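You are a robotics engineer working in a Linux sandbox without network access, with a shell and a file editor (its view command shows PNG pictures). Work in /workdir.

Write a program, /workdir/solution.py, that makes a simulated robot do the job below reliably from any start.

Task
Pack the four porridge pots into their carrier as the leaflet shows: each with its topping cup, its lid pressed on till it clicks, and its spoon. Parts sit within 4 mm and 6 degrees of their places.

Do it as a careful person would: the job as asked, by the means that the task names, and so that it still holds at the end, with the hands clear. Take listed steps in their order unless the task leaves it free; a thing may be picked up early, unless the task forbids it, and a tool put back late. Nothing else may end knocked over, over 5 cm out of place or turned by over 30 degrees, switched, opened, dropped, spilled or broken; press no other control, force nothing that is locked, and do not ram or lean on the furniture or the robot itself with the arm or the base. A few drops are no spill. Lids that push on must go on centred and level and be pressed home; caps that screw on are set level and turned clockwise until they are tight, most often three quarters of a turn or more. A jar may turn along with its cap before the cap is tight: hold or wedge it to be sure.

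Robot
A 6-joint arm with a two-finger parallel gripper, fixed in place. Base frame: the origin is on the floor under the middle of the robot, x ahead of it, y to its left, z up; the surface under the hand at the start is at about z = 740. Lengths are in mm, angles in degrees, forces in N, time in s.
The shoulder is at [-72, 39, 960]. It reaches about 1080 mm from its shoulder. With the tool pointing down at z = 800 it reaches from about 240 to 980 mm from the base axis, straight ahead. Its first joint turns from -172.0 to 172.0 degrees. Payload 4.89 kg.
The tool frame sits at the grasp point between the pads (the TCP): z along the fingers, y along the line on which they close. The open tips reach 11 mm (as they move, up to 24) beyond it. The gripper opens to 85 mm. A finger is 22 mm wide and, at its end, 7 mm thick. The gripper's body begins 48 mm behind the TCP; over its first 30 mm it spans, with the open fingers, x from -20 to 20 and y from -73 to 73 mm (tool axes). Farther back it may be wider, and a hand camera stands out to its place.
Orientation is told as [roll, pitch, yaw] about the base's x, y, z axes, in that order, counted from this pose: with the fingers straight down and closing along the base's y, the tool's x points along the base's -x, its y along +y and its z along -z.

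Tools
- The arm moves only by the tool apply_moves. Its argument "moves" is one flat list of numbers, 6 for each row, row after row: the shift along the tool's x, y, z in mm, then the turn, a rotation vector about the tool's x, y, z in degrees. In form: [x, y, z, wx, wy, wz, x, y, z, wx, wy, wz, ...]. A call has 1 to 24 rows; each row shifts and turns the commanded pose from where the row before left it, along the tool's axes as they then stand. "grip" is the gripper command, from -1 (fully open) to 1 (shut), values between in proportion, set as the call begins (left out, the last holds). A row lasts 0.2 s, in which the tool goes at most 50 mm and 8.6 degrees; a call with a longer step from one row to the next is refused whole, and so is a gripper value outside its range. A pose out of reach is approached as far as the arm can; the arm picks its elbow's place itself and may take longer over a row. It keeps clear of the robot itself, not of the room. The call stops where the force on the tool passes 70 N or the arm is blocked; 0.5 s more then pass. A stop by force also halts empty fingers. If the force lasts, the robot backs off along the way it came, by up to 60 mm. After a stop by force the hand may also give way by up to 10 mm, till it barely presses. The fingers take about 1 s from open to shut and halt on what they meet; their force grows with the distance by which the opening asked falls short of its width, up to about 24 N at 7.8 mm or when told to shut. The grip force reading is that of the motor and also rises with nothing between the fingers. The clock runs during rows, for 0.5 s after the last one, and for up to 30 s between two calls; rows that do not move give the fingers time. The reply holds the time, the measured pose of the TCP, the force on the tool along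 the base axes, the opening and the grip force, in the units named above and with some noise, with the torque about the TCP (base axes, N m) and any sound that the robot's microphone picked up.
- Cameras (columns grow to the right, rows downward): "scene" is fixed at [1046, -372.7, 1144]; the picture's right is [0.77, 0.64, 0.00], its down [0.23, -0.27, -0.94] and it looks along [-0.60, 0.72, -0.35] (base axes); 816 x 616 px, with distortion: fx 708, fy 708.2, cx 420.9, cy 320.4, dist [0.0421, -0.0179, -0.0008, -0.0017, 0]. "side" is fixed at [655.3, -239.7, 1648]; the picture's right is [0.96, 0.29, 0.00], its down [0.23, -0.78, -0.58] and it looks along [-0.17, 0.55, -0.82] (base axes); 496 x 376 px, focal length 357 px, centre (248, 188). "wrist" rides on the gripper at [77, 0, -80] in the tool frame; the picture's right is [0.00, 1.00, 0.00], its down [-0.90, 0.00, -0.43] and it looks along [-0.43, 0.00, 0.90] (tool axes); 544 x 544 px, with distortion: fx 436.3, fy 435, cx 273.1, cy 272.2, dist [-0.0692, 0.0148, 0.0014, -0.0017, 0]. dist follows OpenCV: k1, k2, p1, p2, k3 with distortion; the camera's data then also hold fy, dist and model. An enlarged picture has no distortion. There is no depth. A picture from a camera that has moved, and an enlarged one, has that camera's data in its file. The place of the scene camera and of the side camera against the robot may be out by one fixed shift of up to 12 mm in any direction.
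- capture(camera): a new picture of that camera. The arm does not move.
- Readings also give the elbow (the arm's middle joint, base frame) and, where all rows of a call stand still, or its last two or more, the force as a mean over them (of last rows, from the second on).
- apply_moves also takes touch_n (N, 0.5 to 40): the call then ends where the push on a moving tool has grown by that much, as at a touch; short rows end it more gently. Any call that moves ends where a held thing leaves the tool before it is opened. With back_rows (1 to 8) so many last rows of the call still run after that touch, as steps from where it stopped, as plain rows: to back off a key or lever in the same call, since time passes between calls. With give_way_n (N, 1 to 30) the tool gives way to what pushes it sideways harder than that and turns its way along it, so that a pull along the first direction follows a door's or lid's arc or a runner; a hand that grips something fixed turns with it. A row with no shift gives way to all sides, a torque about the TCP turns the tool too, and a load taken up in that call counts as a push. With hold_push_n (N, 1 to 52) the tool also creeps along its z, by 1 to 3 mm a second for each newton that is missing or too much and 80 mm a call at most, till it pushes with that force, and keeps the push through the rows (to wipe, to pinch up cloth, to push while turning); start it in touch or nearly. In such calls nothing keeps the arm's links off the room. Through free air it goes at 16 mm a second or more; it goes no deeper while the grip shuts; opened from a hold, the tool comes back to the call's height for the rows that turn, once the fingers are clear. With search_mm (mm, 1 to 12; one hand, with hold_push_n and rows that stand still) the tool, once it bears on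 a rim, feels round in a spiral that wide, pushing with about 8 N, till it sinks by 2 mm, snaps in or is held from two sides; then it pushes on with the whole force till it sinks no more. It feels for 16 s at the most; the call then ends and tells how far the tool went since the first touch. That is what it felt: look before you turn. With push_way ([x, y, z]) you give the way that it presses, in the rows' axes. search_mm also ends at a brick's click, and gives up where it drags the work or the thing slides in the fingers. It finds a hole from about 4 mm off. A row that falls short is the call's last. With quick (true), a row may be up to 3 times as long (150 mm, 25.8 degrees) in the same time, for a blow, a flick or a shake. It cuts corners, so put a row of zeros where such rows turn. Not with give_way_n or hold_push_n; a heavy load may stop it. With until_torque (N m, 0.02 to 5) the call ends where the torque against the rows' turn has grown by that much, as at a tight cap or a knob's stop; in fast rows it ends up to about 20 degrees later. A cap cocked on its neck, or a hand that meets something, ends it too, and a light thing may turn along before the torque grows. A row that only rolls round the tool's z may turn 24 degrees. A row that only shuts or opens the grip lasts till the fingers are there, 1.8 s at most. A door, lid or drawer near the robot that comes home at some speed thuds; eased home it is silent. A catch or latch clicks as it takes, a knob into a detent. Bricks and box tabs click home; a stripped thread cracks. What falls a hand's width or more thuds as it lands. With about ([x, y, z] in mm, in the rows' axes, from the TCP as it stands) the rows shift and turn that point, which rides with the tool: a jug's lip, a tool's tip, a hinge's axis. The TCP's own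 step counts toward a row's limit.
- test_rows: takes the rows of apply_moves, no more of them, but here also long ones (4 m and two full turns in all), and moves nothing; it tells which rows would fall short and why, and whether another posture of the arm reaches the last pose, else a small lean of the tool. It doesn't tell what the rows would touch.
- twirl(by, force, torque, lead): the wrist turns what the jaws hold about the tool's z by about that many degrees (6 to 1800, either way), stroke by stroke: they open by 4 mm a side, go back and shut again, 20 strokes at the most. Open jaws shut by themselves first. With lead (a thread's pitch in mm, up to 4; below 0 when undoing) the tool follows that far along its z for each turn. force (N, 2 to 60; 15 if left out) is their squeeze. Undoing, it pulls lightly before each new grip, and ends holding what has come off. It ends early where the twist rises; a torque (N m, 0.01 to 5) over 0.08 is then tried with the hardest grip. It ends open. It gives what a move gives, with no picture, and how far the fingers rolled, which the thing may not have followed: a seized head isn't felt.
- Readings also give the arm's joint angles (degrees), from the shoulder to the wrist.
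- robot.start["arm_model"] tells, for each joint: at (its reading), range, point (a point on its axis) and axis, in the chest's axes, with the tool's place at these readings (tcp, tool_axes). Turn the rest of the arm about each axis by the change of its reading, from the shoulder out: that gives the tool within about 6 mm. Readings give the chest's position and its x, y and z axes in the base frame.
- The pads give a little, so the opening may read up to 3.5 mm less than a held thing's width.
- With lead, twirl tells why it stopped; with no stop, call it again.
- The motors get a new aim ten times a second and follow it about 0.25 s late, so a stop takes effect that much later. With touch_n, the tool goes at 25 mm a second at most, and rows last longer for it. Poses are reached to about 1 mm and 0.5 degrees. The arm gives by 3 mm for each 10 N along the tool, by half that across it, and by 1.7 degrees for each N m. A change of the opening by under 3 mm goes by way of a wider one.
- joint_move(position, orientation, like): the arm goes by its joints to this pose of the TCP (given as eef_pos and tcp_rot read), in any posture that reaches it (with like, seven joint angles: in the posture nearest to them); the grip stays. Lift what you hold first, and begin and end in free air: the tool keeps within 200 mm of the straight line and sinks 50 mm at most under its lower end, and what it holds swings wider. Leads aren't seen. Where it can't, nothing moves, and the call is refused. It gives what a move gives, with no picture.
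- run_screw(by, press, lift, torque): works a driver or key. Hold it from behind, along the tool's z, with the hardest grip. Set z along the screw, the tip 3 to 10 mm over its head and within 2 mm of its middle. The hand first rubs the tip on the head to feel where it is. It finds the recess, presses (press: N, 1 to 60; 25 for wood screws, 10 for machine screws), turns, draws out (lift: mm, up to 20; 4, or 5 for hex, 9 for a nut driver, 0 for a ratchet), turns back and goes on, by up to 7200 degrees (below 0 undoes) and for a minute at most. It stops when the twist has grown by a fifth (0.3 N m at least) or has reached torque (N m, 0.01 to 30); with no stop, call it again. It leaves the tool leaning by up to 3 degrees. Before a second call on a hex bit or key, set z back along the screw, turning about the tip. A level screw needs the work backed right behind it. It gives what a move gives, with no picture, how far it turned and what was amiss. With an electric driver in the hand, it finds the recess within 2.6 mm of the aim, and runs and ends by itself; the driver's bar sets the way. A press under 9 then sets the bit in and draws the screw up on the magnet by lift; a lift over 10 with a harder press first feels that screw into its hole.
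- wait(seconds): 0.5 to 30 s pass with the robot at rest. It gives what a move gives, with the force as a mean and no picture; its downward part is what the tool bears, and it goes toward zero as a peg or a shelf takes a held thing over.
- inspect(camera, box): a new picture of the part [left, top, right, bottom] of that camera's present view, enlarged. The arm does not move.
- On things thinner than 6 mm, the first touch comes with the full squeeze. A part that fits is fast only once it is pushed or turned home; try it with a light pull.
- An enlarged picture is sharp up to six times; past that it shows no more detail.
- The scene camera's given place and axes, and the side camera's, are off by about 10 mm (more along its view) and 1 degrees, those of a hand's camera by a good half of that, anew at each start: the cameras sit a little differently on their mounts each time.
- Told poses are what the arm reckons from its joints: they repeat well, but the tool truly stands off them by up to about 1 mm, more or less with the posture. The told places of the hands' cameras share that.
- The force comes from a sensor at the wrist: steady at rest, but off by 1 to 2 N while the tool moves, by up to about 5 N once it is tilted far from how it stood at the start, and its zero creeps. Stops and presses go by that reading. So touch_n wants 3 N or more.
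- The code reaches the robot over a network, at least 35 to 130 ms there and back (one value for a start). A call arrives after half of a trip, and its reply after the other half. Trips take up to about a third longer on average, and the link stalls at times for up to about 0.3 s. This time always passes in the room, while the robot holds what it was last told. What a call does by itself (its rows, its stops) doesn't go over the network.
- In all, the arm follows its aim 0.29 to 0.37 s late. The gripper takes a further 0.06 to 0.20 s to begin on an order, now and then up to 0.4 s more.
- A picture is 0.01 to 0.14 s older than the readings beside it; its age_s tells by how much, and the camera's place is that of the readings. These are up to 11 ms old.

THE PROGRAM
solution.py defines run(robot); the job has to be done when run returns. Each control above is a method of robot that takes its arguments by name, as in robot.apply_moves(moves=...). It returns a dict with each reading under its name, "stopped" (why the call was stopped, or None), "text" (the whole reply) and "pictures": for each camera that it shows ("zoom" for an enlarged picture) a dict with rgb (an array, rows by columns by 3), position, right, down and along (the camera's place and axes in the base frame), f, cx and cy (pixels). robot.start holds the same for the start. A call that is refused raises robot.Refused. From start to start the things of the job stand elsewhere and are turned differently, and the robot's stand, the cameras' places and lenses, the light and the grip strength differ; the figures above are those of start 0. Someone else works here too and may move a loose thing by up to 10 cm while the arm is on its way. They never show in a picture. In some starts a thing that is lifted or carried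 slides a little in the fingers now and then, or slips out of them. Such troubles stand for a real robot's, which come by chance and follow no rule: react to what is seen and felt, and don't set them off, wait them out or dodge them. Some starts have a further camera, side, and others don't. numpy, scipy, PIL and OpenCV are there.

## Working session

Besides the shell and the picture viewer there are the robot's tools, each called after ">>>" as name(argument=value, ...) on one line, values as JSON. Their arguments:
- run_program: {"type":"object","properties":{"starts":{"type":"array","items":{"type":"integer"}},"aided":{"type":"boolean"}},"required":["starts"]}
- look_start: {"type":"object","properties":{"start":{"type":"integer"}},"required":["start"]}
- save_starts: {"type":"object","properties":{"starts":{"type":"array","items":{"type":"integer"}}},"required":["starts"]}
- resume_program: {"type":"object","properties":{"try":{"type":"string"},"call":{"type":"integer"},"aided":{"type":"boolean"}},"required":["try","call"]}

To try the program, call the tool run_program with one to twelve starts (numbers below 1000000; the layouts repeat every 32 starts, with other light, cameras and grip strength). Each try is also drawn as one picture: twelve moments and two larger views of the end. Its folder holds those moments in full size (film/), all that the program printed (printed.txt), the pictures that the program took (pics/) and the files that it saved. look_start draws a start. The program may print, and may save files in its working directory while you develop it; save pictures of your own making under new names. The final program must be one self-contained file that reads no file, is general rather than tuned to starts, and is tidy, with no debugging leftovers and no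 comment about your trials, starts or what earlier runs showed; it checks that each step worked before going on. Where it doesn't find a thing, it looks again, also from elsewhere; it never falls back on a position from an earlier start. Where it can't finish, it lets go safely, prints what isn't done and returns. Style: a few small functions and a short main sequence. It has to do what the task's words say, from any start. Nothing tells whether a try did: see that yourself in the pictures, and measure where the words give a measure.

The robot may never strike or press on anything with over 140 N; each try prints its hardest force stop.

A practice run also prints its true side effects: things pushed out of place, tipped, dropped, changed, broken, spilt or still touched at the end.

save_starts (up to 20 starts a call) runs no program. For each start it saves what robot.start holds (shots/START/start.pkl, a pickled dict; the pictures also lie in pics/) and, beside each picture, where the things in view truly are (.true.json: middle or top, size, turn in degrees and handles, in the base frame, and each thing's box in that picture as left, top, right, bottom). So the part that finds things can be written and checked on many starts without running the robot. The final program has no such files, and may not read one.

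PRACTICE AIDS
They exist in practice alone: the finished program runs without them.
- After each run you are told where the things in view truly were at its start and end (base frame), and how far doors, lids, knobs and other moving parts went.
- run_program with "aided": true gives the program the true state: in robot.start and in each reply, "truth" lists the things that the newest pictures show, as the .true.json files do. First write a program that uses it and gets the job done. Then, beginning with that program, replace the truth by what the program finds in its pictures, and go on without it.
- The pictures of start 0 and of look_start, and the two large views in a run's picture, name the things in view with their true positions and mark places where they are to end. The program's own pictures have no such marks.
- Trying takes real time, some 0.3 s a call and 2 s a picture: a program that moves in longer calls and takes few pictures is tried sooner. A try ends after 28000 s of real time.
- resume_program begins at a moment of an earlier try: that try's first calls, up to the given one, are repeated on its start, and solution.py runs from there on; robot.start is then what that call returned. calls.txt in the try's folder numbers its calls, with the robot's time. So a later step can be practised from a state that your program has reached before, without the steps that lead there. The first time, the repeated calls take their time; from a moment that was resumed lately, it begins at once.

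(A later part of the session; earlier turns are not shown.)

View /workdir/view/a.png

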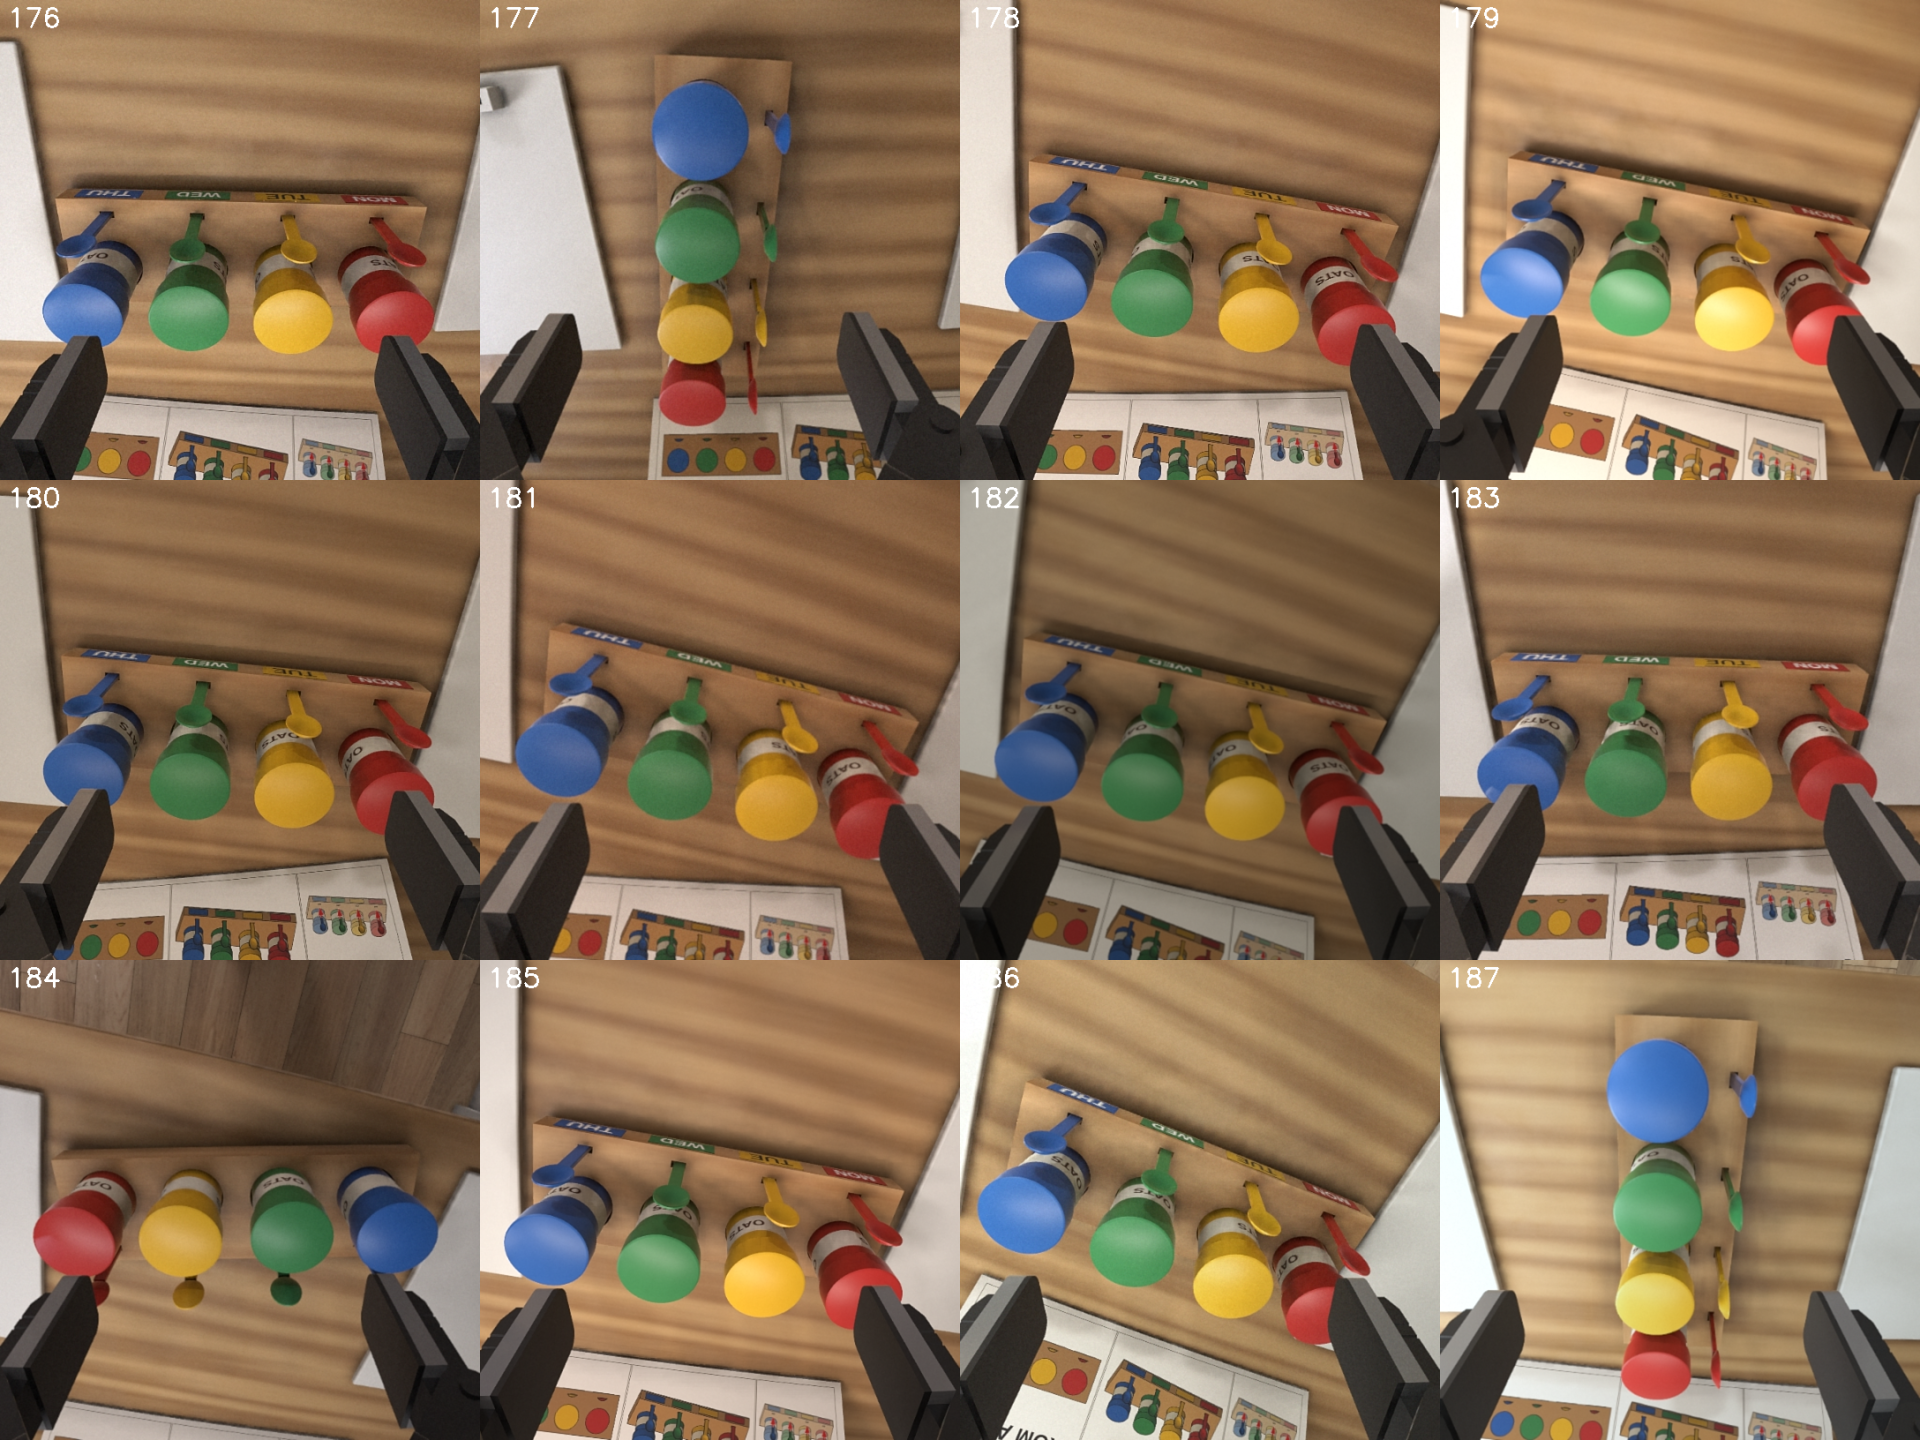

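>>> run_program(starts=[188,189,190,191,192,193,194,195,196,197,198,199])

```text
start 188: the program ran to its end; ended at 888 s after 434 calls; force stops 0; side effects: none; picture: runs/058_start188/film.png
truly, at the start (base frame, mm): pot carrier middle [463.0, 503.0, 756.0], turned -45.0 degrees; porridge pot middle [114.0, 548.0, 782.0], turned 8.0 degrees; hazelnut cup middle [311.0, 350.0, 754.0], turned -82.0 degrees; porridge spoon middle [177.0, 571.0, 804.0], turned -45.0 degrees; porridge pot middle [324.0, 486.0, 782.0], turned -34.0 degrees; chocolate cup middle [839.0, 371.0, 754.0], turned -133.0 degrees; porridge spoon middle [107.0, 641.0, 804.0], turned -45.0 degrees; porridge pot middle [306.0, 873.0, 782.0], turned -111.0 degrees; raspberry cup middle [220.0, 496.0, 760.0], turned -28.0 degrees; porridge spoon middle [531.0, 217.0, 804.0], turned -45.0 degrees; porridge pot middle [228.0, 753.0, 792.0], turned 172.0 degrees; banana cup middle [389.0, 402.0, 754.0], turned -113.0 degrees; porridge spoon middle [602.0, 146.0, 804.0], turned -45.0 degrees; pot lid middle [668.0, 376.0, 760.0], turned 58.0 degrees; pot lid middle [593.0, 266.0, 760.0], turned 155.0 degrees; pot lid middle [730.0, 130.0, 750.0], turned 134.0 degrees
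truly, at the end (base frame, mm): pot carrier middle [463.0, 503.0, 756.0], turned -45.0 degrees; porridge pot middle [390.0, 596.0, 796.0], turned 13.0 degrees; hazelnut cup middle [390.0, 597.0, 834.0], turned -77.0 degrees; porridge spoon middle [354.0, 559.0, 803.0], turned -45.0 degrees; porridge pot middle [446.0, 541.0, 796.0], turned 1.0 degrees; chocolate cup middle [446.0, 541.0, 834.0], turned -119.0 degrees; porridge spoon middle [409.0, 503.0, 803.0], turned -45.0 degrees; porridge pot middle [500.0, 486.0, 796.0], turned -87.0 degrees; raspberry cup middle [500.0, 486.0, 834.0], turned 16.0 degrees; porridge spoon middle [465.0, 448.0, 803.0], turned -46.0 degrees; porridge pot middle [556.0, 430.0, 796.0], turned 89.0 degrees; banana cup middle [556.0, 430.0, 834.0], turned -118.0 degrees; porridge spoon middle [519.0, 393.0, 803.0], turned -46.0 degrees; pot lid middle [390.0, 596.0, 841.0], turned 113.0 degrees; pot lid middle [446.0, 541.0, 841.0], turned 151.0 degrees; pot lid middle [500.0, 486.0, 841.0], turned 159.0 degrees
Setback: the green pot slipped out of the fingers.
Setback: the blue pot wasn't between the fingers.
Setback: the green spoon didn't go in.

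start 189: the program ran to its end; ended at 686 s after 341 calls; force stops 0; side effects: none; picture: runs/058_start189/film.png
truly, at the start (base frame, mm): pot carrier middle [534.0, 432.0, 756.0], turned -45.0 degrees; porridge pot middle [607.0, 503.0, 782.0], turned -68.0 degrees; hazelnut cup middle [161.0, 693.0, 759.0], turned 170.0 degrees; porridge spoon middle [241.0, 509.0, 804.0], turned -45.0 degrees; porridge pot middle [479.0, 740.0, 782.0], turned -126.0 degrees; chocolate cup middle [859.0, 353.0, 754.0], turned -143.0 degrees; porridge spoon middle [170.0, 579.0, 804.0], turned -45.0 degrees; porridge pot middle [294.0, 710.0, 792.0], turned 172.0 degrees; raspberry cup middle [260.0, 372.0, 754.0], turned 17.0 degrees; porridge spoon middle [596.0, 139.0, 804.0], turned -44.0 degrees; porridge pot middle [500.0, 633.0, 782.0], turned 77.0 degrees; banana cup middle [414.0, 261.0, 754.0], turned -91.0 degrees; porridge spoon middle [668.0, 70.0, 804.0], turned -44.0 degrees; pot lid middle [682.0, 453.0, 750.0], turned 46.0 degrees; pot lid middle [747.0, 7.0, 750.0], turned 150.0 degrees; pot lid middle [702.0, 260.0, 760.0], turned 41.0 degrees
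truly, at the end (base frame, mm): pot carrier middle [534.0, 432.0, 756.0], turned -45.0 degrees; porridge pot middle [461.0, 525.0, 796.0], turned -53.0 degrees; hazelnut cup middle [462.0, 525.0, 834.0], turned 131.0 degrees; porridge spoon middle [425.0, 487.0, 803.0], turned -45.0 degrees; porridge pot middle [516.0, 469.0, 796.0], turned -100.0 degrees; chocolate cup middle [516.0, 470.0, 834.0], turned -107.0 degrees; porridge spoon middle [479.0, 433.0, 803.0], turned -44.0 degrees; porridge pot middle [572.0, 415.0, 796.0], turned 83.0 degrees; raspberry cup middle [572.0, 415.0, 834.0], turned -9.0 degrees; porridge spoon middle [534.0, 377.0, 803.0], turned -45.0 degrees; porridge pot middle [627.0, 360.0, 796.0], turned 52.0 degrees; banana cup middle [628.0, 360.0, 834.0], turned -95.0 degrees; porridge spoon middle [590.0, 322.0, 803.0], turned -45.0 degrees; pot lid middle [461.0, 525.0, 841.0], turned 41.0 degrees; pot lid middle [516.0, 469.0, 841.0], turned 15.0 degrees; pot lid middle [572.0, 415.0, 841.0], turned 46.0 degrees
Setback: the green pot wasn't between the fingers.

start 190: the program ran to its end; ended at 785 s after 362 calls; force stops 0; side effects: none; picture: runs/058_start190/film.png
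truly, at the start (base frame, mm): pot carrier middle [604.0, 446.0, 756.0], turned 41.0 degrees; porridge pot middle [457.0, 472.0, 782.0], turned 103.0 degrees; hazelnut cup middle [257.0, 855.0, 754.0], turned -151.0 degrees; porridge spoon middle [283.0, 606.0, 804.0], turned -45.0 degrees; porridge pot middle [472.0, 904.0, 767.0], turned 147.0 degrees; chocolate cup middle [764.0, 83.0, 754.0], turned -135.0 degrees; porridge spoon middle [213.0, 677.0, 804.0], turned -45.0 degrees; porridge pot middle [386.0, 689.0, 792.0], turned 161.0 degrees; raspberry cup middle [255.0, 561.0, 754.0], turned -110.0 degrees; porridge spoon middle [637.0, 234.0, 804.0], turned -41.0 degrees; porridge pot middle [413.0, 532.0, 767.0], turned 46.0 degrees; banana cup middle [963.0, 536.0, 754.0], turned -36.0 degrees; porridge spoon middle [713.0, 169.0, 804.0], turned -41.0 degrees; pot lid middle [768.0, 216.0, 760.0], turned -128.0 degrees; pot lid middle [684.0, 329.0, 760.0], turned 93.0 degrees; pot lid middle [944.0, 283.0, 750.0], turned -76.0 degrees
truly, at the end (base frame, mm): pot carrier middle [604.0, 446.0, 756.0], turned 41.0 degrees; porridge pot middle [506.0, 381.0, 796.0], turned 94.0 degrees; hazelnut cup middle [506.0, 382.0, 834.0], turned 170.0 degrees; porridge spoon middle [541.0, 341.0, 803.0], turned 41.0 degrees; porridge pot middle [565.0, 432.0, 796.0], turned -120.0 degrees; chocolate cup middle [565.0, 431.0, 834.0], turned -94.0 degrees; porridge spoon middle [599.0, 392.0, 803.0], turned 42.0 degrees; porridge pot middle [624.0, 484.0, 796.0], turned 132.0 degrees; raspberry cup middle [624.0, 484.0, 834.0], turned 97.0 degrees; porridge spoon middle [658.0, 444.0, 803.0], turned 41.0 degrees; porridge pot middle [683.0, 534.0, 796.0], turned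 105.0 degrees; banana cup middle [683.0, 534.0, 834.0], turned -102.0 degrees; porridge spoon middle [717.0, 493.0, 803.0], turned 41.0 degrees; pot lid middle [506.0, 381.0, 841.0], turned -132.0 degrees; pot lid middle [565.0, 432.0, 841.0], turned 84.0 degrees; pot lid middle [624.0, 484.0, 841.0], turned -134.0 degrees
Setback: the hazelnut cup wasn't between the fingers.

start 191: the program ran to its end; ended at 638 s after 323 calls; force stops 0; side effects: none; picture: runs/058_start191/film.png
truly, at the start (base frame, mm): pot carrier middle [375.0, 489.0, 756.0], turned -36.0 degrees; porridge pot middle [312.0, 865.0, 787.0], turned -31.0 degrees; hazelnut cup middle [-29.0, 712.0, 754.0], turned -42.0 degrees; porridge spoon middle [142.0, 606.0, 804.0], turned -45.0 degrees; porridge pot middle [36.0, 783.0, 782.0], turned 173.0 degrees; chocolate cup middle [762.0, 244.0, 754.0], turned -46.0 degrees; porridge spoon middle [71.0, 677.0, 804.0], turned -45.0 degrees; porridge pot middle [154.0, 890.0, 787.0], turned -54.0 degrees; raspberry cup middle [294.0, 970.0, 754.0], turned -168.0 degrees; porridge spoon middle [498.0, 252.0, 804.0], turned -46.0 degrees; porridge pot middle [474.0, 637.0, 782.0], turned -48.0 degrees; banana cup middle [405.0, 272.0, 754.0], turned 141.0 degrees; porridge spoon middle [568.0, 181.0, 804.0], turned -46.0 degrees; pot lid middle [667.0, 467.0, 760.0], turned 70.0 degrees; pot lid middle [666.0, 162.0, 757.0], turned -142.0 degrees; pot lid middle [613.0, 294.0, 760.0], turned 36.0 degrees
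truly, at the end (base frame, mm): pot carrier middle [375.0, 489.0, 756.0], turned -36.0 degrees; porridge pot middle [289.0, 569.0, 796.0], turned 91.0 degrees; hazelnut cup middle [289.0, 569.0, 834.0], turned -77.0 degrees; porridge spoon middle [258.0, 528.0, 803.0], turned -35.0 degrees; porridge pot middle [352.0, 524.0, 796.0], turned 136.0 degrees; chocolate cup middle [352.0, 525.0, 834.0], turned -12.0 degrees; porridge spoon middle [322.0, 482.0, 803.0], turned -34.0 degrees; porridge pot middle [415.0, 476.0, 796.0], turned 20.0 degrees; raspberry cup middle [415.0, 476.0, 834.0], turned -153.0 degrees; porridge spoon middle [385.0, 436.0, 803.0], turned -35.0 degrees; porridge pot middle [479.0, 432.0, 796.0], turned -63.0 degrees; banana cup middle [479.0, 432.0, 834.0], turned 135.0 degrees; porridge spoon middle [448.0, 391.0, 803.0], turned -35.0 degrees; pot lid middle [289.0, 569.0, 841.0], turned 94.0 degrees; pot lid middle [352.0, 524.0, 841.0], turned -100.0 degrees; pot lid middle [415.0, 476.0, 841.0], turned 50.0 degrees
Setback: the raspberry cup wasn't between the fingers.

start 192: the program ran to its end; ended at 658 s after 300 calls; force stops 0; side effects: none; picture: runs/058_start192/film.png
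truly, at the start (base frame, mm): pot carrier middle [468.0, 471.0, 756.0], turned -141.0 degrees; porridge pot middle [411.0, 818.0, 782.0], turned -1.0 degrees; hazelnut cup middle [193.0, 484.0, 754.0], turned -139.0 degrees; porridge spoon middle [252.0, 517.0, 804.0], turned -46.0 degrees; porridge pot middle [283.0, 821.0, 782.0], turned -155.0 degrees; chocolate cup middle [619.0, 330.0, 754.0], turned -138.0 degrees; porridge spoon middle [183.0, 589.0, 804.0], turned -46.0 degrees; porridge pot middle [179.0, 673.0, 792.0], turned -141.0 degrees; raspberry cup middle [105.0, 566.0, 754.0], turned -164.0 degrees; porridge spoon middle [606.0, 143.0, 804.0], turned -48.0 degrees; porridge pot middle [359.0, 661.0, 792.0], turned -136.0 degrees; banana cup middle [449.0, 243.0, 754.0], turned -139.0 degrees; porridge spoon middle [672.0, 68.0, 804.0], turned -48.0 degrees; pot lid middle [577.0, 248.0, 750.0], turned 70.0 degrees; pot lid middle [779.0, 42.0, 756.0], turned -120.0 degrees; pot lid middle [777.0, 250.0, 760.0], turned 55.0 degrees
truly, at the end (base frame, mm): pot carrier middle [468.0, 471.0, 756.0], turned -141.0 degrees; porridge pot middle [568.0, 532.0, 796.0], turned -22.0 degrees; hazelnut cup middle [568.0, 533.0, 834.0], turned -169.0 degrees; porridge spoon middle [537.0, 573.0, 803.0], turned -141.0 degrees; porridge pot middle [509.0, 484.0, 796.0], turned 174.0 degrees; chocolate cup middle [509.0, 484.0, 834.0], turned -120.0 degrees; porridge spoon middle [475.0, 524.0, 803.0], turned -142.0 degrees; porridge pot middle [447.0, 434.0, 796.0], turned -173.0 degrees; raspberry cup middle [448.0, 434.0, 834.0], turned -175.0 degrees; porridge spoon middle [415.0, 476.0, 803.0], turned -142.0 degrees; porridge pot middle [387.0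, 386.0, 796.0], turned -157.0 degrees; banana cup middle [387.0, 387.0, 834.0], turned -120.0 degrees; porridge spoon middle [354.0, 427.0, 803.0], turned -142.0 degrees; pot lid middle [568.0, 532.0, 841.0], turned 169.0 degrees; pot lid middle [509.0, 484.0, 841.0], turned -71.0 degrees; pot lid middle [447.0, 434.0, 841.0], turned 83.0 degrees

start 193: the program ran to its end; ended at 711 s after 341 calls; force stops 0; side effects: none; picture: runs/058_start193/film.png
truly, at the start (base frame, mm): pot carrier middle [583.0, 562.0, 756.0], turned 49.0 degrees; porridge pot middle [348.0, 791.0, 792.0], turned -151.0 degrees; hazelnut cup middle [481.0, 773.0, 764.0], turned -135.0 degrees; porridge spoon middle [297.0, 644.0, 804.0], turned -39.0 degrees; porridge pot middle [261.0, 849.0, 792.0], turned 150.0 degrees; chocolate cup middle [837.0, 220.0, 764.0], turned -131.0 degrees; porridge spoon middle [219.0, 707.0, 804.0], turned -39.0 degrees; porridge pot middle [314.0, 971.0, 787.0], turned -104.0 degrees; raspberry cup middle [386.0, 885.0, 764.0], turned -3.0 degrees; porridge spoon middle [683.0, 276.0, 804.0], turned -47.0 degrees; porridge pot middle [472.0, 622.0, 782.0], turned 35.0 degrees; banana cup middle [582.0, 361.0, 754.0], turned -151.0 degrees; porridge spoon middle [752.0, 203.0, 804.0], turned -47.0 degrees; pot lid middle [690.0, 426.0, 750.0], turned -164.0 degrees; pot lid middle [772.0, 130.0, 755.0], turned -94.0 degrees; pot lid middle [955.0, 482.0, 750.0], turned 160.0 degrees
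truly, at the end (base frame, mm): pot carrier middle [583.0, 562.0, 756.0], turned 49.0 degrees; porridge pot middle [497.0, 483.0, 796.0], turned -180.0 degrees; hazelnut cup middle [497.0, 482.0, 834.0], turned -145.0 degrees; porridge spoon middle [535.0, 448.0, 803.0], turned 50.0 degrees; porridge pot middle [547.0, 540.0, 796.0], turned 120.0 degrees; chocolate cup middle [547.0, 540.0, 834.0], turned -167.0 degrees; porridge spoon middle [586.0, 508.0, 803.0], turned 50.0 degrees; porridge pot middle [597.0, 601.0, 796.0], turned -105.0 degrees; raspberry cup middle [597.0, 600.0, 834.0], turned -24.0 degrees; porridge spoon middle [638.0, 567.0, 803.0], turned 49.0 degrees; porridge pot middle [649.0, 661.0, 796.0], turned 39.0 degrees; banana cup middle [649.0, 661.0, 834.0], turned -131.0 degrees; porridge spoon middle [686.0, 627.0, 803.0], turned 50.0 degrees; pot lid middle [497.0, 483.0, 841.0], turned -74.0 degrees; pot lid middle [547.0, 540.0, 841.0], turned -95.0 degrees; pot lid middle [597.0, 601.0, 841.0], turned -161.0 degrees
Setback: the red pot slipped out of the fingers.
Setback: the chocolate cup wasn't between the fingers.

start 194: the program ran to its end; ended at 746 s after 349 calls; force stops 0; side effects: none; picture: runs/058_start194/film.png
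truly, at the start (base frame, mm): pot carrier middle [550.0, 538.0, 756.0], turned 22.0 degrees; porridge pot middle [231.0, 542.0, 782.0], turned -167.0 degrees; hazelnut cup middle [232.0, 800.0, 764.0], turned 6.0 degrees; porridge spoon middle [216.0, 648.0, 804.0], turned -52.0 degrees; porridge pot middle [224.0, 962.0, 767.0], turned -141.0 degrees; chocolate cup middle [749.0, 234.0, 764.0], turned 70.0 degrees; porridge spoon middle [153.0, 726.0, 804.0], turned -52.0 degrees; porridge pot middle [386.0, 920.0, 787.0], turned -156.0 degrees; raspberry cup middle [424.0, 652.0, 754.0], turned -127.0 degrees; porridge spoon middle [602.0, 288.0, 804.0], turned -45.0 degrees; porridge pot middle [390.0, 747.0, 792.0], turned -8.0 degrees; banana cup middle [698.0, 446.0, 764.0], turned 104.0 degrees; porridge spoon middle [672.0, 217.0, 804.0], turned -45.0 degrees; pot lid middle [913.0, 324.0, 755.0], turned -86.0 degrees; pot lid middle [786.0, 505.0, 759.0], turned -63.0 degrees; pot lid middle [841.0, 409.0, 760.0], turned -166.0 degrees
truly, at the end (base frame, mm): pot carrier middle [550.0, 538.0, 756.0], turned 22.0 degrees; porridge pot middle [435.0, 507.0, 796.0], turned 175.0 degrees; hazelnut cup middle [435.0, 507.0, 834.0], turned -22.0 degrees; porridge spoon middle [454.0, 460.0, 803.0], turned 23.0 degrees; porridge pot middle [509.0, 536.0, 796.0], turned -52.0 degrees; chocolate cup middle [508.0, 536.0, 834.0], turned 93.0 degrees; porridge spoon middle [528.0, 488.0, 803.0], turned 24.0 degrees; porridge pot middle [582.0, 566.0, 796.0], turned -150.0 degrees; raspberry cup middle [582.0, 566.0, 834.0], turned -135.0 degrees; porridge spoon middle [600.0, 518.0, 803.0], turned 23.0 degrees; porridge pot middle [654.0, 594.0, 796.0],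 turned -26.0 degrees; banana cup middle [654.0, 595.0, 834.0], turned 116.0 degrees; porridge spoon middle [673.0, 546.0, 803.0], turned 22.0 degrees; pot lid middle [435.0, 507.0, 841.0], turned -54.0 degrees; pot lid middle [509.0, 536.0, 841.0], turned 48.0 degrees; pot lid middle [582.0, 566.0, 841.0], turned -144.0 degrees

start 195: the program ran to its end; ended at 571 s after 281 calls; force stops 0; side effects: none; picture: runs/058_start195/film.png
truly, at the start (base frame, mm): pot carrier middle [463.0, 644.0, 756.0], turned -45.0 degrees; porridge pot middle [280.0, 904.0, 792.0], turned -32.0 degrees; hazelnut cup middle [404.0, 852.0, 764.0], turned 145.0 degrees; porridge spoon middle [177.0, 712.0, 804.0], turned -45.0 degrees; porridge pot middle [306.0, 637.0, 782.0], turned -115.0 degrees; chocolate cup middle [450.0, 486.0, 754.0], turned 12.0 degrees; porridge spoon middle [107.0, 783.0, 804.0], turned -45.0 degrees; porridge pot middle [243.0, 733.0, 792.0], turned -69.0 degrees; raspberry cup middle [99.0, 913.0, 754.0], turned 147.0 degrees; porridge spoon middle [517.0, 336.0, 804.0], turned -50.0 degrees; porridge pot middle [354.0, 984.0, 782.0], turned -126.0 degrees; banana cup middle [357.0, 567.0, 754.0], turned -28.0 degrees; porridge spoon middle [582.0, 260.0, 804.0], turned -50.0 degrees; pot lid middle [579.0, 702.0, 750.0], turned -83.0 degrees; pot lid middle [645.0, 303.0, 760.0], turned 69.0 degrees; pot lid middle [782.0, 447.0, 760.0], turned -106.0 degrees
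truly, at the end (base frame, mm): pot carrier middle [463.0, 644.0, 756.0], turned -45.0 degrees; porridge pot middle [391.0, 736.0, 796.0], turned -47.0 degrees; hazelnut cup middle [391.0, 736.0, 834.0], turned 170.0 degrees; porridge spoon middle [353.0, 700.0, 803.0], turned -45.0 degrees; porridge pot middle [447.0, 682.0, 796.0], turned -90.0 degrees; chocolate cup middle [447.0, 682.0, 834.0], turned 27.0 degrees; porridge spoon middle [409.0, 645.0, 803.0], turned -45.0 degrees; porridge pot middle [501.0, 626.0, 796.0], turned -125.0 degrees; raspberry cup middle [501.0, 626.0, 834.0], turned 141.0 degrees; porridge spoon middle [463.0, 590.0, 803.0], turned -45.0 degrees; porridge pot middle [555.0, 572.0, 796.0], turned -100.0 degrees; banana cup middle [555.0, 572.0, 834.0], turned -43.0 degrees; porridge spoon middle [519.0, 535.0, 803.0], turned -45.0 degrees; pot lid middle [391.0, 736.0, 841.0], turned -118.0 degrees; pot lid middle [447.0, 682.0, 841.0], turned 124.0 degrees; pot lid middle [501.0, 626.0, 841.0], turned -91.0 degrees

start 196: the program ran to its end; ended at 563 s after 284 calls; force stops 0; side effects: none; picture: runs/058_start196/film.png
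truly, at the start (base frame, mm): pot carrier middle [498.0, 467.0, 756.0], turned -45.0 degrees; porridge pot middle [74.0, 598.0, 782.0], turned -124.0 degrees; hazelnut cup middle [208.0, 651.0, 764.0], turned 52.0 degrees; porridge spoon middle [213.0, 535.0, 804.0], turned -45.0 degrees; porridge pot middle [409.0, 798.0, 782.0], turned -28.0 degrees; chocolate cup middle [664.0, 295.0, 764.0], turned 20.0 degrees; porridge spoon middle [142.0, 606.0, 804.0], turned -45.0 degrees; porridge pot middle [184.0, 782.0, 787.0], turned -128.0 degrees; raspberry cup middle [472.0, 659.0, 754.0], turned 49.0 degrees; porridge spoon middle [573.0, 159.0, 804.0], turned -45.0 degrees; porridge pot middle [349.0, 482.0, 782.0], turned 133.0 degrees; banana cup middle [383.0, 381.0, 754.0], turned 42.0 degrees; porridge spoon middle [644.0, 89.0, 804.0], turned -45.0 degrees; pot lid middle [713.0, 401.0, 756.0], turned 116.0 degrees; pot lid middle [800.0, 273.0, 760.0], turned -125.0 degrees; pot lid middle [870.0, 168.0, 750.0], turned 155.0 degrees
truly, at the end (base frame, mm): pot carrier middle [498.0, 467.0, 756.0], turned -45.0 degrees; porridge pot middle [426.0, 561.0, 796.0], turned -119.0 degrees; hazelnut cup middle [426.0, 561.0, 834.0], turned -3.0 degrees; porridge spoon middle [388.0, 524.0, 803.0], turned -45.0 degrees; porridge pot middle [480.0, 506.0, 796.0], turned -3.0 degrees; chocolate cup middle [480.0, 506.0, 834.0], turned 46.0 degrees; porridge spoon middle [444.0, 468.0, 803.0], turned -45.0 degrees; porridge pot middle [537.0, 450.0, 796.0], turned -162.0 degrees; raspberry cup middle [537.0, 450.0, 834.0], turned 34.0 degrees; porridge spoon middle [500.0, 414.0, 803.0], turned -45.0 degrees; porridge pot middle [591.0, 396.0, 796.0], turned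 118.0 degrees; banana cup middle [591.0, 396.0, 834.0], turned 28.0 degrees; porridge spoon middle [555.0, 358.0, 803.0], turned -45.0 degrees; pot lid middle [426.0, 561.0, 841.0], turned 151.0 degrees; pot lid middle [480.0, 506.0, 841.0], turned -99.0 degrees; pot lid middle [537.0, 450.0, 841.0], turned 120.0 degrees

start 197: the program ran to its end; ended at 600 s after 302 calls; force stops 0; side effects: none; picture: runs/058_start197/film.png
truly, at the start (base frame, mm): pot carrier middle [498.0, 538.0, 756.0], turned -45.0 degrees; porridge pot middle [345.0, 781.0, 792.0], turned 150.0 degrees; hazelnut cup middle [449.0, 944.0, 754.0], turned -125.0 degrees; porridge spoon middle [213.0, 606.0, 804.0], turned -45.0 degrees; porridge pot middle [303.0, 491.0, 767.0], turned -145.0 degrees; chocolate cup middle [479.0, 415.0, 754.0], turned 3.0 degrees; porridge spoon middle [142.0, 677.0, 804.0], turned -45.0 degrees; porridge pot middle [46.0, 701.0, 782.0], turned 75.0 degrees; raspberry cup middle [118.0, 771.0, 759.0], turned -103.0 degrees; porridge spoon middle [566.0, 252.0, 804.0], turned -45.0 degrees; porridge pot middle [408.0, 863.0, 782.0], turned 36.0 degrees; banana cup middle [357.0, 437.0, 754.0], turned -89.0 degrees; porridge spoon middle [637.0, 182.0, 804.0], turned -45.0 degrees; pot lid middle [605.0, 605.0, 750.0], turned 64.0 degrees; pot lid middle [854.0, 266.0, 755.0], turned -161.0 degrees; pot lid middle [778.0, 355.0, 760.0], turned -25.0 degrees
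truly, at the end (base frame, mm): pot carrier middle [498.0, 538.0, 756.0], turned -45.0 degrees; porridge pot middle [426.0, 630.0, 796.0], turned 134.0 degrees; hazelnut cup middle [427.0, 630.0, 834.0], turned 170.0 degrees; porridge spoon middle [390.0, 594.0, 803.0], turned -44.0 degrees; porridge pot middle [479.0, 576.0, 796.0], turned -138.0 degrees; chocolate cup middle [479.0, 575.0, 834.0], turned -61.0 degrees; porridge spoon middle [444.0, 539.0, 803.0], turned -45.0 degrees; porridge pot middle [536.0, 521.0, 796.0], turned 30.0 degrees; raspberry cup middle [536.0, 521.0, 834.0], turned -147.0 degrees; porridge spoon middle [500.0, 484.0, 803.0], turned -45.0 degrees; porridge pot middle [590.0, 466.0, 796.0], turned -38.0 degrees; banana cup middle [591.0, 466.0, 834.0], turned -103.0 degrees; porridge spoon middle [556.0, 429.0, 803.0], turned -45.0 degrees; pot lid middle [426.0, 630.0, 841.0], turned 99.0 degrees; pot lid middle [479.0, 576.0, 841.0], turned -128.0 degrees; pot lid middle [536.0, 521.0, 841.0], turned -9.0 degrees

start 198: the program ran to its end; ended at 640 s after 299 calls; force stops 0; side effects: none; picture: runs/058_start198/film.png
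truly, at the start (base frame, mm): pot carrier middle [463.0, 574.0, 756.0], turned -45.0 degrees; porridge pot middle [325.0, 782.0, 792.0], turned -32.0 degrees; hazelnut cup middle [341.0, 477.0, 754.0], turned 126.0 degrees; porridge spoon middle [155.0, 636.0, 804.0], turned -39.0 degrees; porridge pot middle [31.0, 738.0, 792.0], turned 35.0 degrees; chocolate cup middle [809.0, 481.0, 754.0], turned -148.0 degrees; porridge spoon middle [78.0, 699.0, 804.0], turned -39.0 degrees; porridge pot middle [495.0, 716.0, 782.0], turned 19.0 degrees; raspberry cup middle [340.0, 933.0, 754.0], turned -156.0 degrees; porridge spoon middle [531.0, 288.0, 804.0], turned -45.0 degrees; porridge pot middle [92.0, 871.0, 782.0], turned -20.0 degrees; banana cup middle [394.0, 384.0, 754.0], turned 142.0 degrees; porridge spoon middle [602.0, 217.0, 804.0], turned -45.0 degrees; pot lid middle [613.0, 586.0, 750.0], turned 124.0 degrees; pot lid middle [589.0, 411.0, 760.0], turned -133.0 degrees; pot lid middle [660.0, 250.0, 760.0], turned -162.0 degrees
truly, at the end (base frame, mm): pot carrier middle [463.0, 574.0, 756.0], turned -45.0 degrees; porridge pot middle [390.0, 667.0, 796.0], turned -38.0 degrees; hazelnut cup middle [390.0, 668.0, 834.0], turned 131.0 degrees; porridge spoon middle [354.0, 629.0, 803.0], turned -45.0 degrees; porridge pot middle [446.0, 612.0, 796.0], turned 30.0 degrees; chocolate cup middle [446.0, 612.0, 834.0], turned -133.0 degrees; porridge spoon middle [409.0, 574.0, 803.0], turned -45.0 degrees; porridge pot middle [501.0, 556.0, 796.0], turned 14.0 degrees; raspberry cup middle [501.0, 556.0, 834.0], turned -142.0 degrees; porridge spoon middle [464.0, 520.0, 803.0], turned -45.0 degrees; porridge pot middle [556.0, 502.0, 796.0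], turned -55.0 degrees; banana cup middle [556.0, 502.0, 834.0], turned 137.0 degrees; porridge spoon middle [519.0, 464.0, 803.0], turned -45.0 degrees; pot lid middle [390.0, 667.0, 841.0], turned 49.0 degrees; pot lid middle [446.0, 612.0, 841.0], turned -177.0 degrees; pot lid middle [501.0, 556.0, 841.0], turned -128.0 degrees

start 199: the program ran to its end; ended at 775 s after 353 calls; force stops 0; side effects: none; picture: runs/058_start199/film.png
truly, at the start (base frame, mm): pot carrier middle [520.0, 474.0, 756.0], turned -125.0 degrees; porridge pot middle [345.0, 665.0, 792.0], turned 59.0 degrees; hazelnut cup middle [152.0, 587.0, 754.0], turned -138.0 degrees; porridge spoon middle [248.0, 588.0, 804.0], turned -45.0 degrees; porridge pot middle [264.0, 484.0, 782.0], turned -12.0 degrees; chocolate cup middle [571.0, 322.0, 754.0], turned 167.0 degrees; porridge spoon middle [177.0, 659.0, 804.0], turned -45.0 degrees; porridge pot middle [225.0, 909.0, 767.0], turned -140.0 degrees; raspberry cup middle [171.0, 770.0, 759.0], turned 56.0 degrees; porridge spoon middle [602.0, 217.0, 804.0], turned -45.0 degrees; porridge pot middle [403.0, 599.0, 782.0], turned -56.0 degrees; banana cup middle [808.0, 333.0, 764.0], turned -63.0 degrees; porridge spoon middle [672.0, 146.0, 804.0], turned -45.0 degrees; pot lid middle [874.0, 402.0, 750.0], turned 39.0 degrees; pot lid middle [757.0, 248.0, 760.0], turned 118.0 degrees; pot lid middle [891.0, 250.0, 757.0], turned -11.0 degrees
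truly, at the end (base frame, mm): pot carrier middle [520.0, 474.0, 756.0], turned -125.0 degrees; porridge pot middle [600.0, 563.0, 796.0], turned 35.0 degrees; hazelnut cup middle [600.0, 563.0, 834.0], turned -103.0 degrees; porridge spoon middle [559.0, 592.0, 803.0], turned -126.0 degrees; porridge pot middle [555.0, 499.0, 796.0], turned -28.0 degrees; chocolate cup middle [555.0, 499.0, 834.0], turned 141.0 degrees; porridge spoon middle [512.0, 528.0, 803.0], turned -125.0 degrees; porridge pot middle [509.0, 435.0, 796.0], turned 164.0 degrees; raspberry cup middle [510.0, 435.0, 834.0], turned 11.0 degrees; porridge spoon middle [468.0, 464.0, 803.0], turned -125.0 degrees; porridge pot middle [464.0, 372.0, 796.0], turned -81.0 degrees; banana cup middle [464.0, 373.0, 834.0], turned -49.0 degrees; porridge spoon middle [423.0, 400.0, 803.0], turned -125.0 degrees; pot lid middle [600.0, 563.0, 841.0], turned 61.0 degrees; pot lid middle [555.0, 499.0, 841.0], turned 147.0 degrees; pot lid middle [509.0, 435.0, 841.0], turned -47.0 degrees
Setback: the red pot wasn't between the fingers.
```

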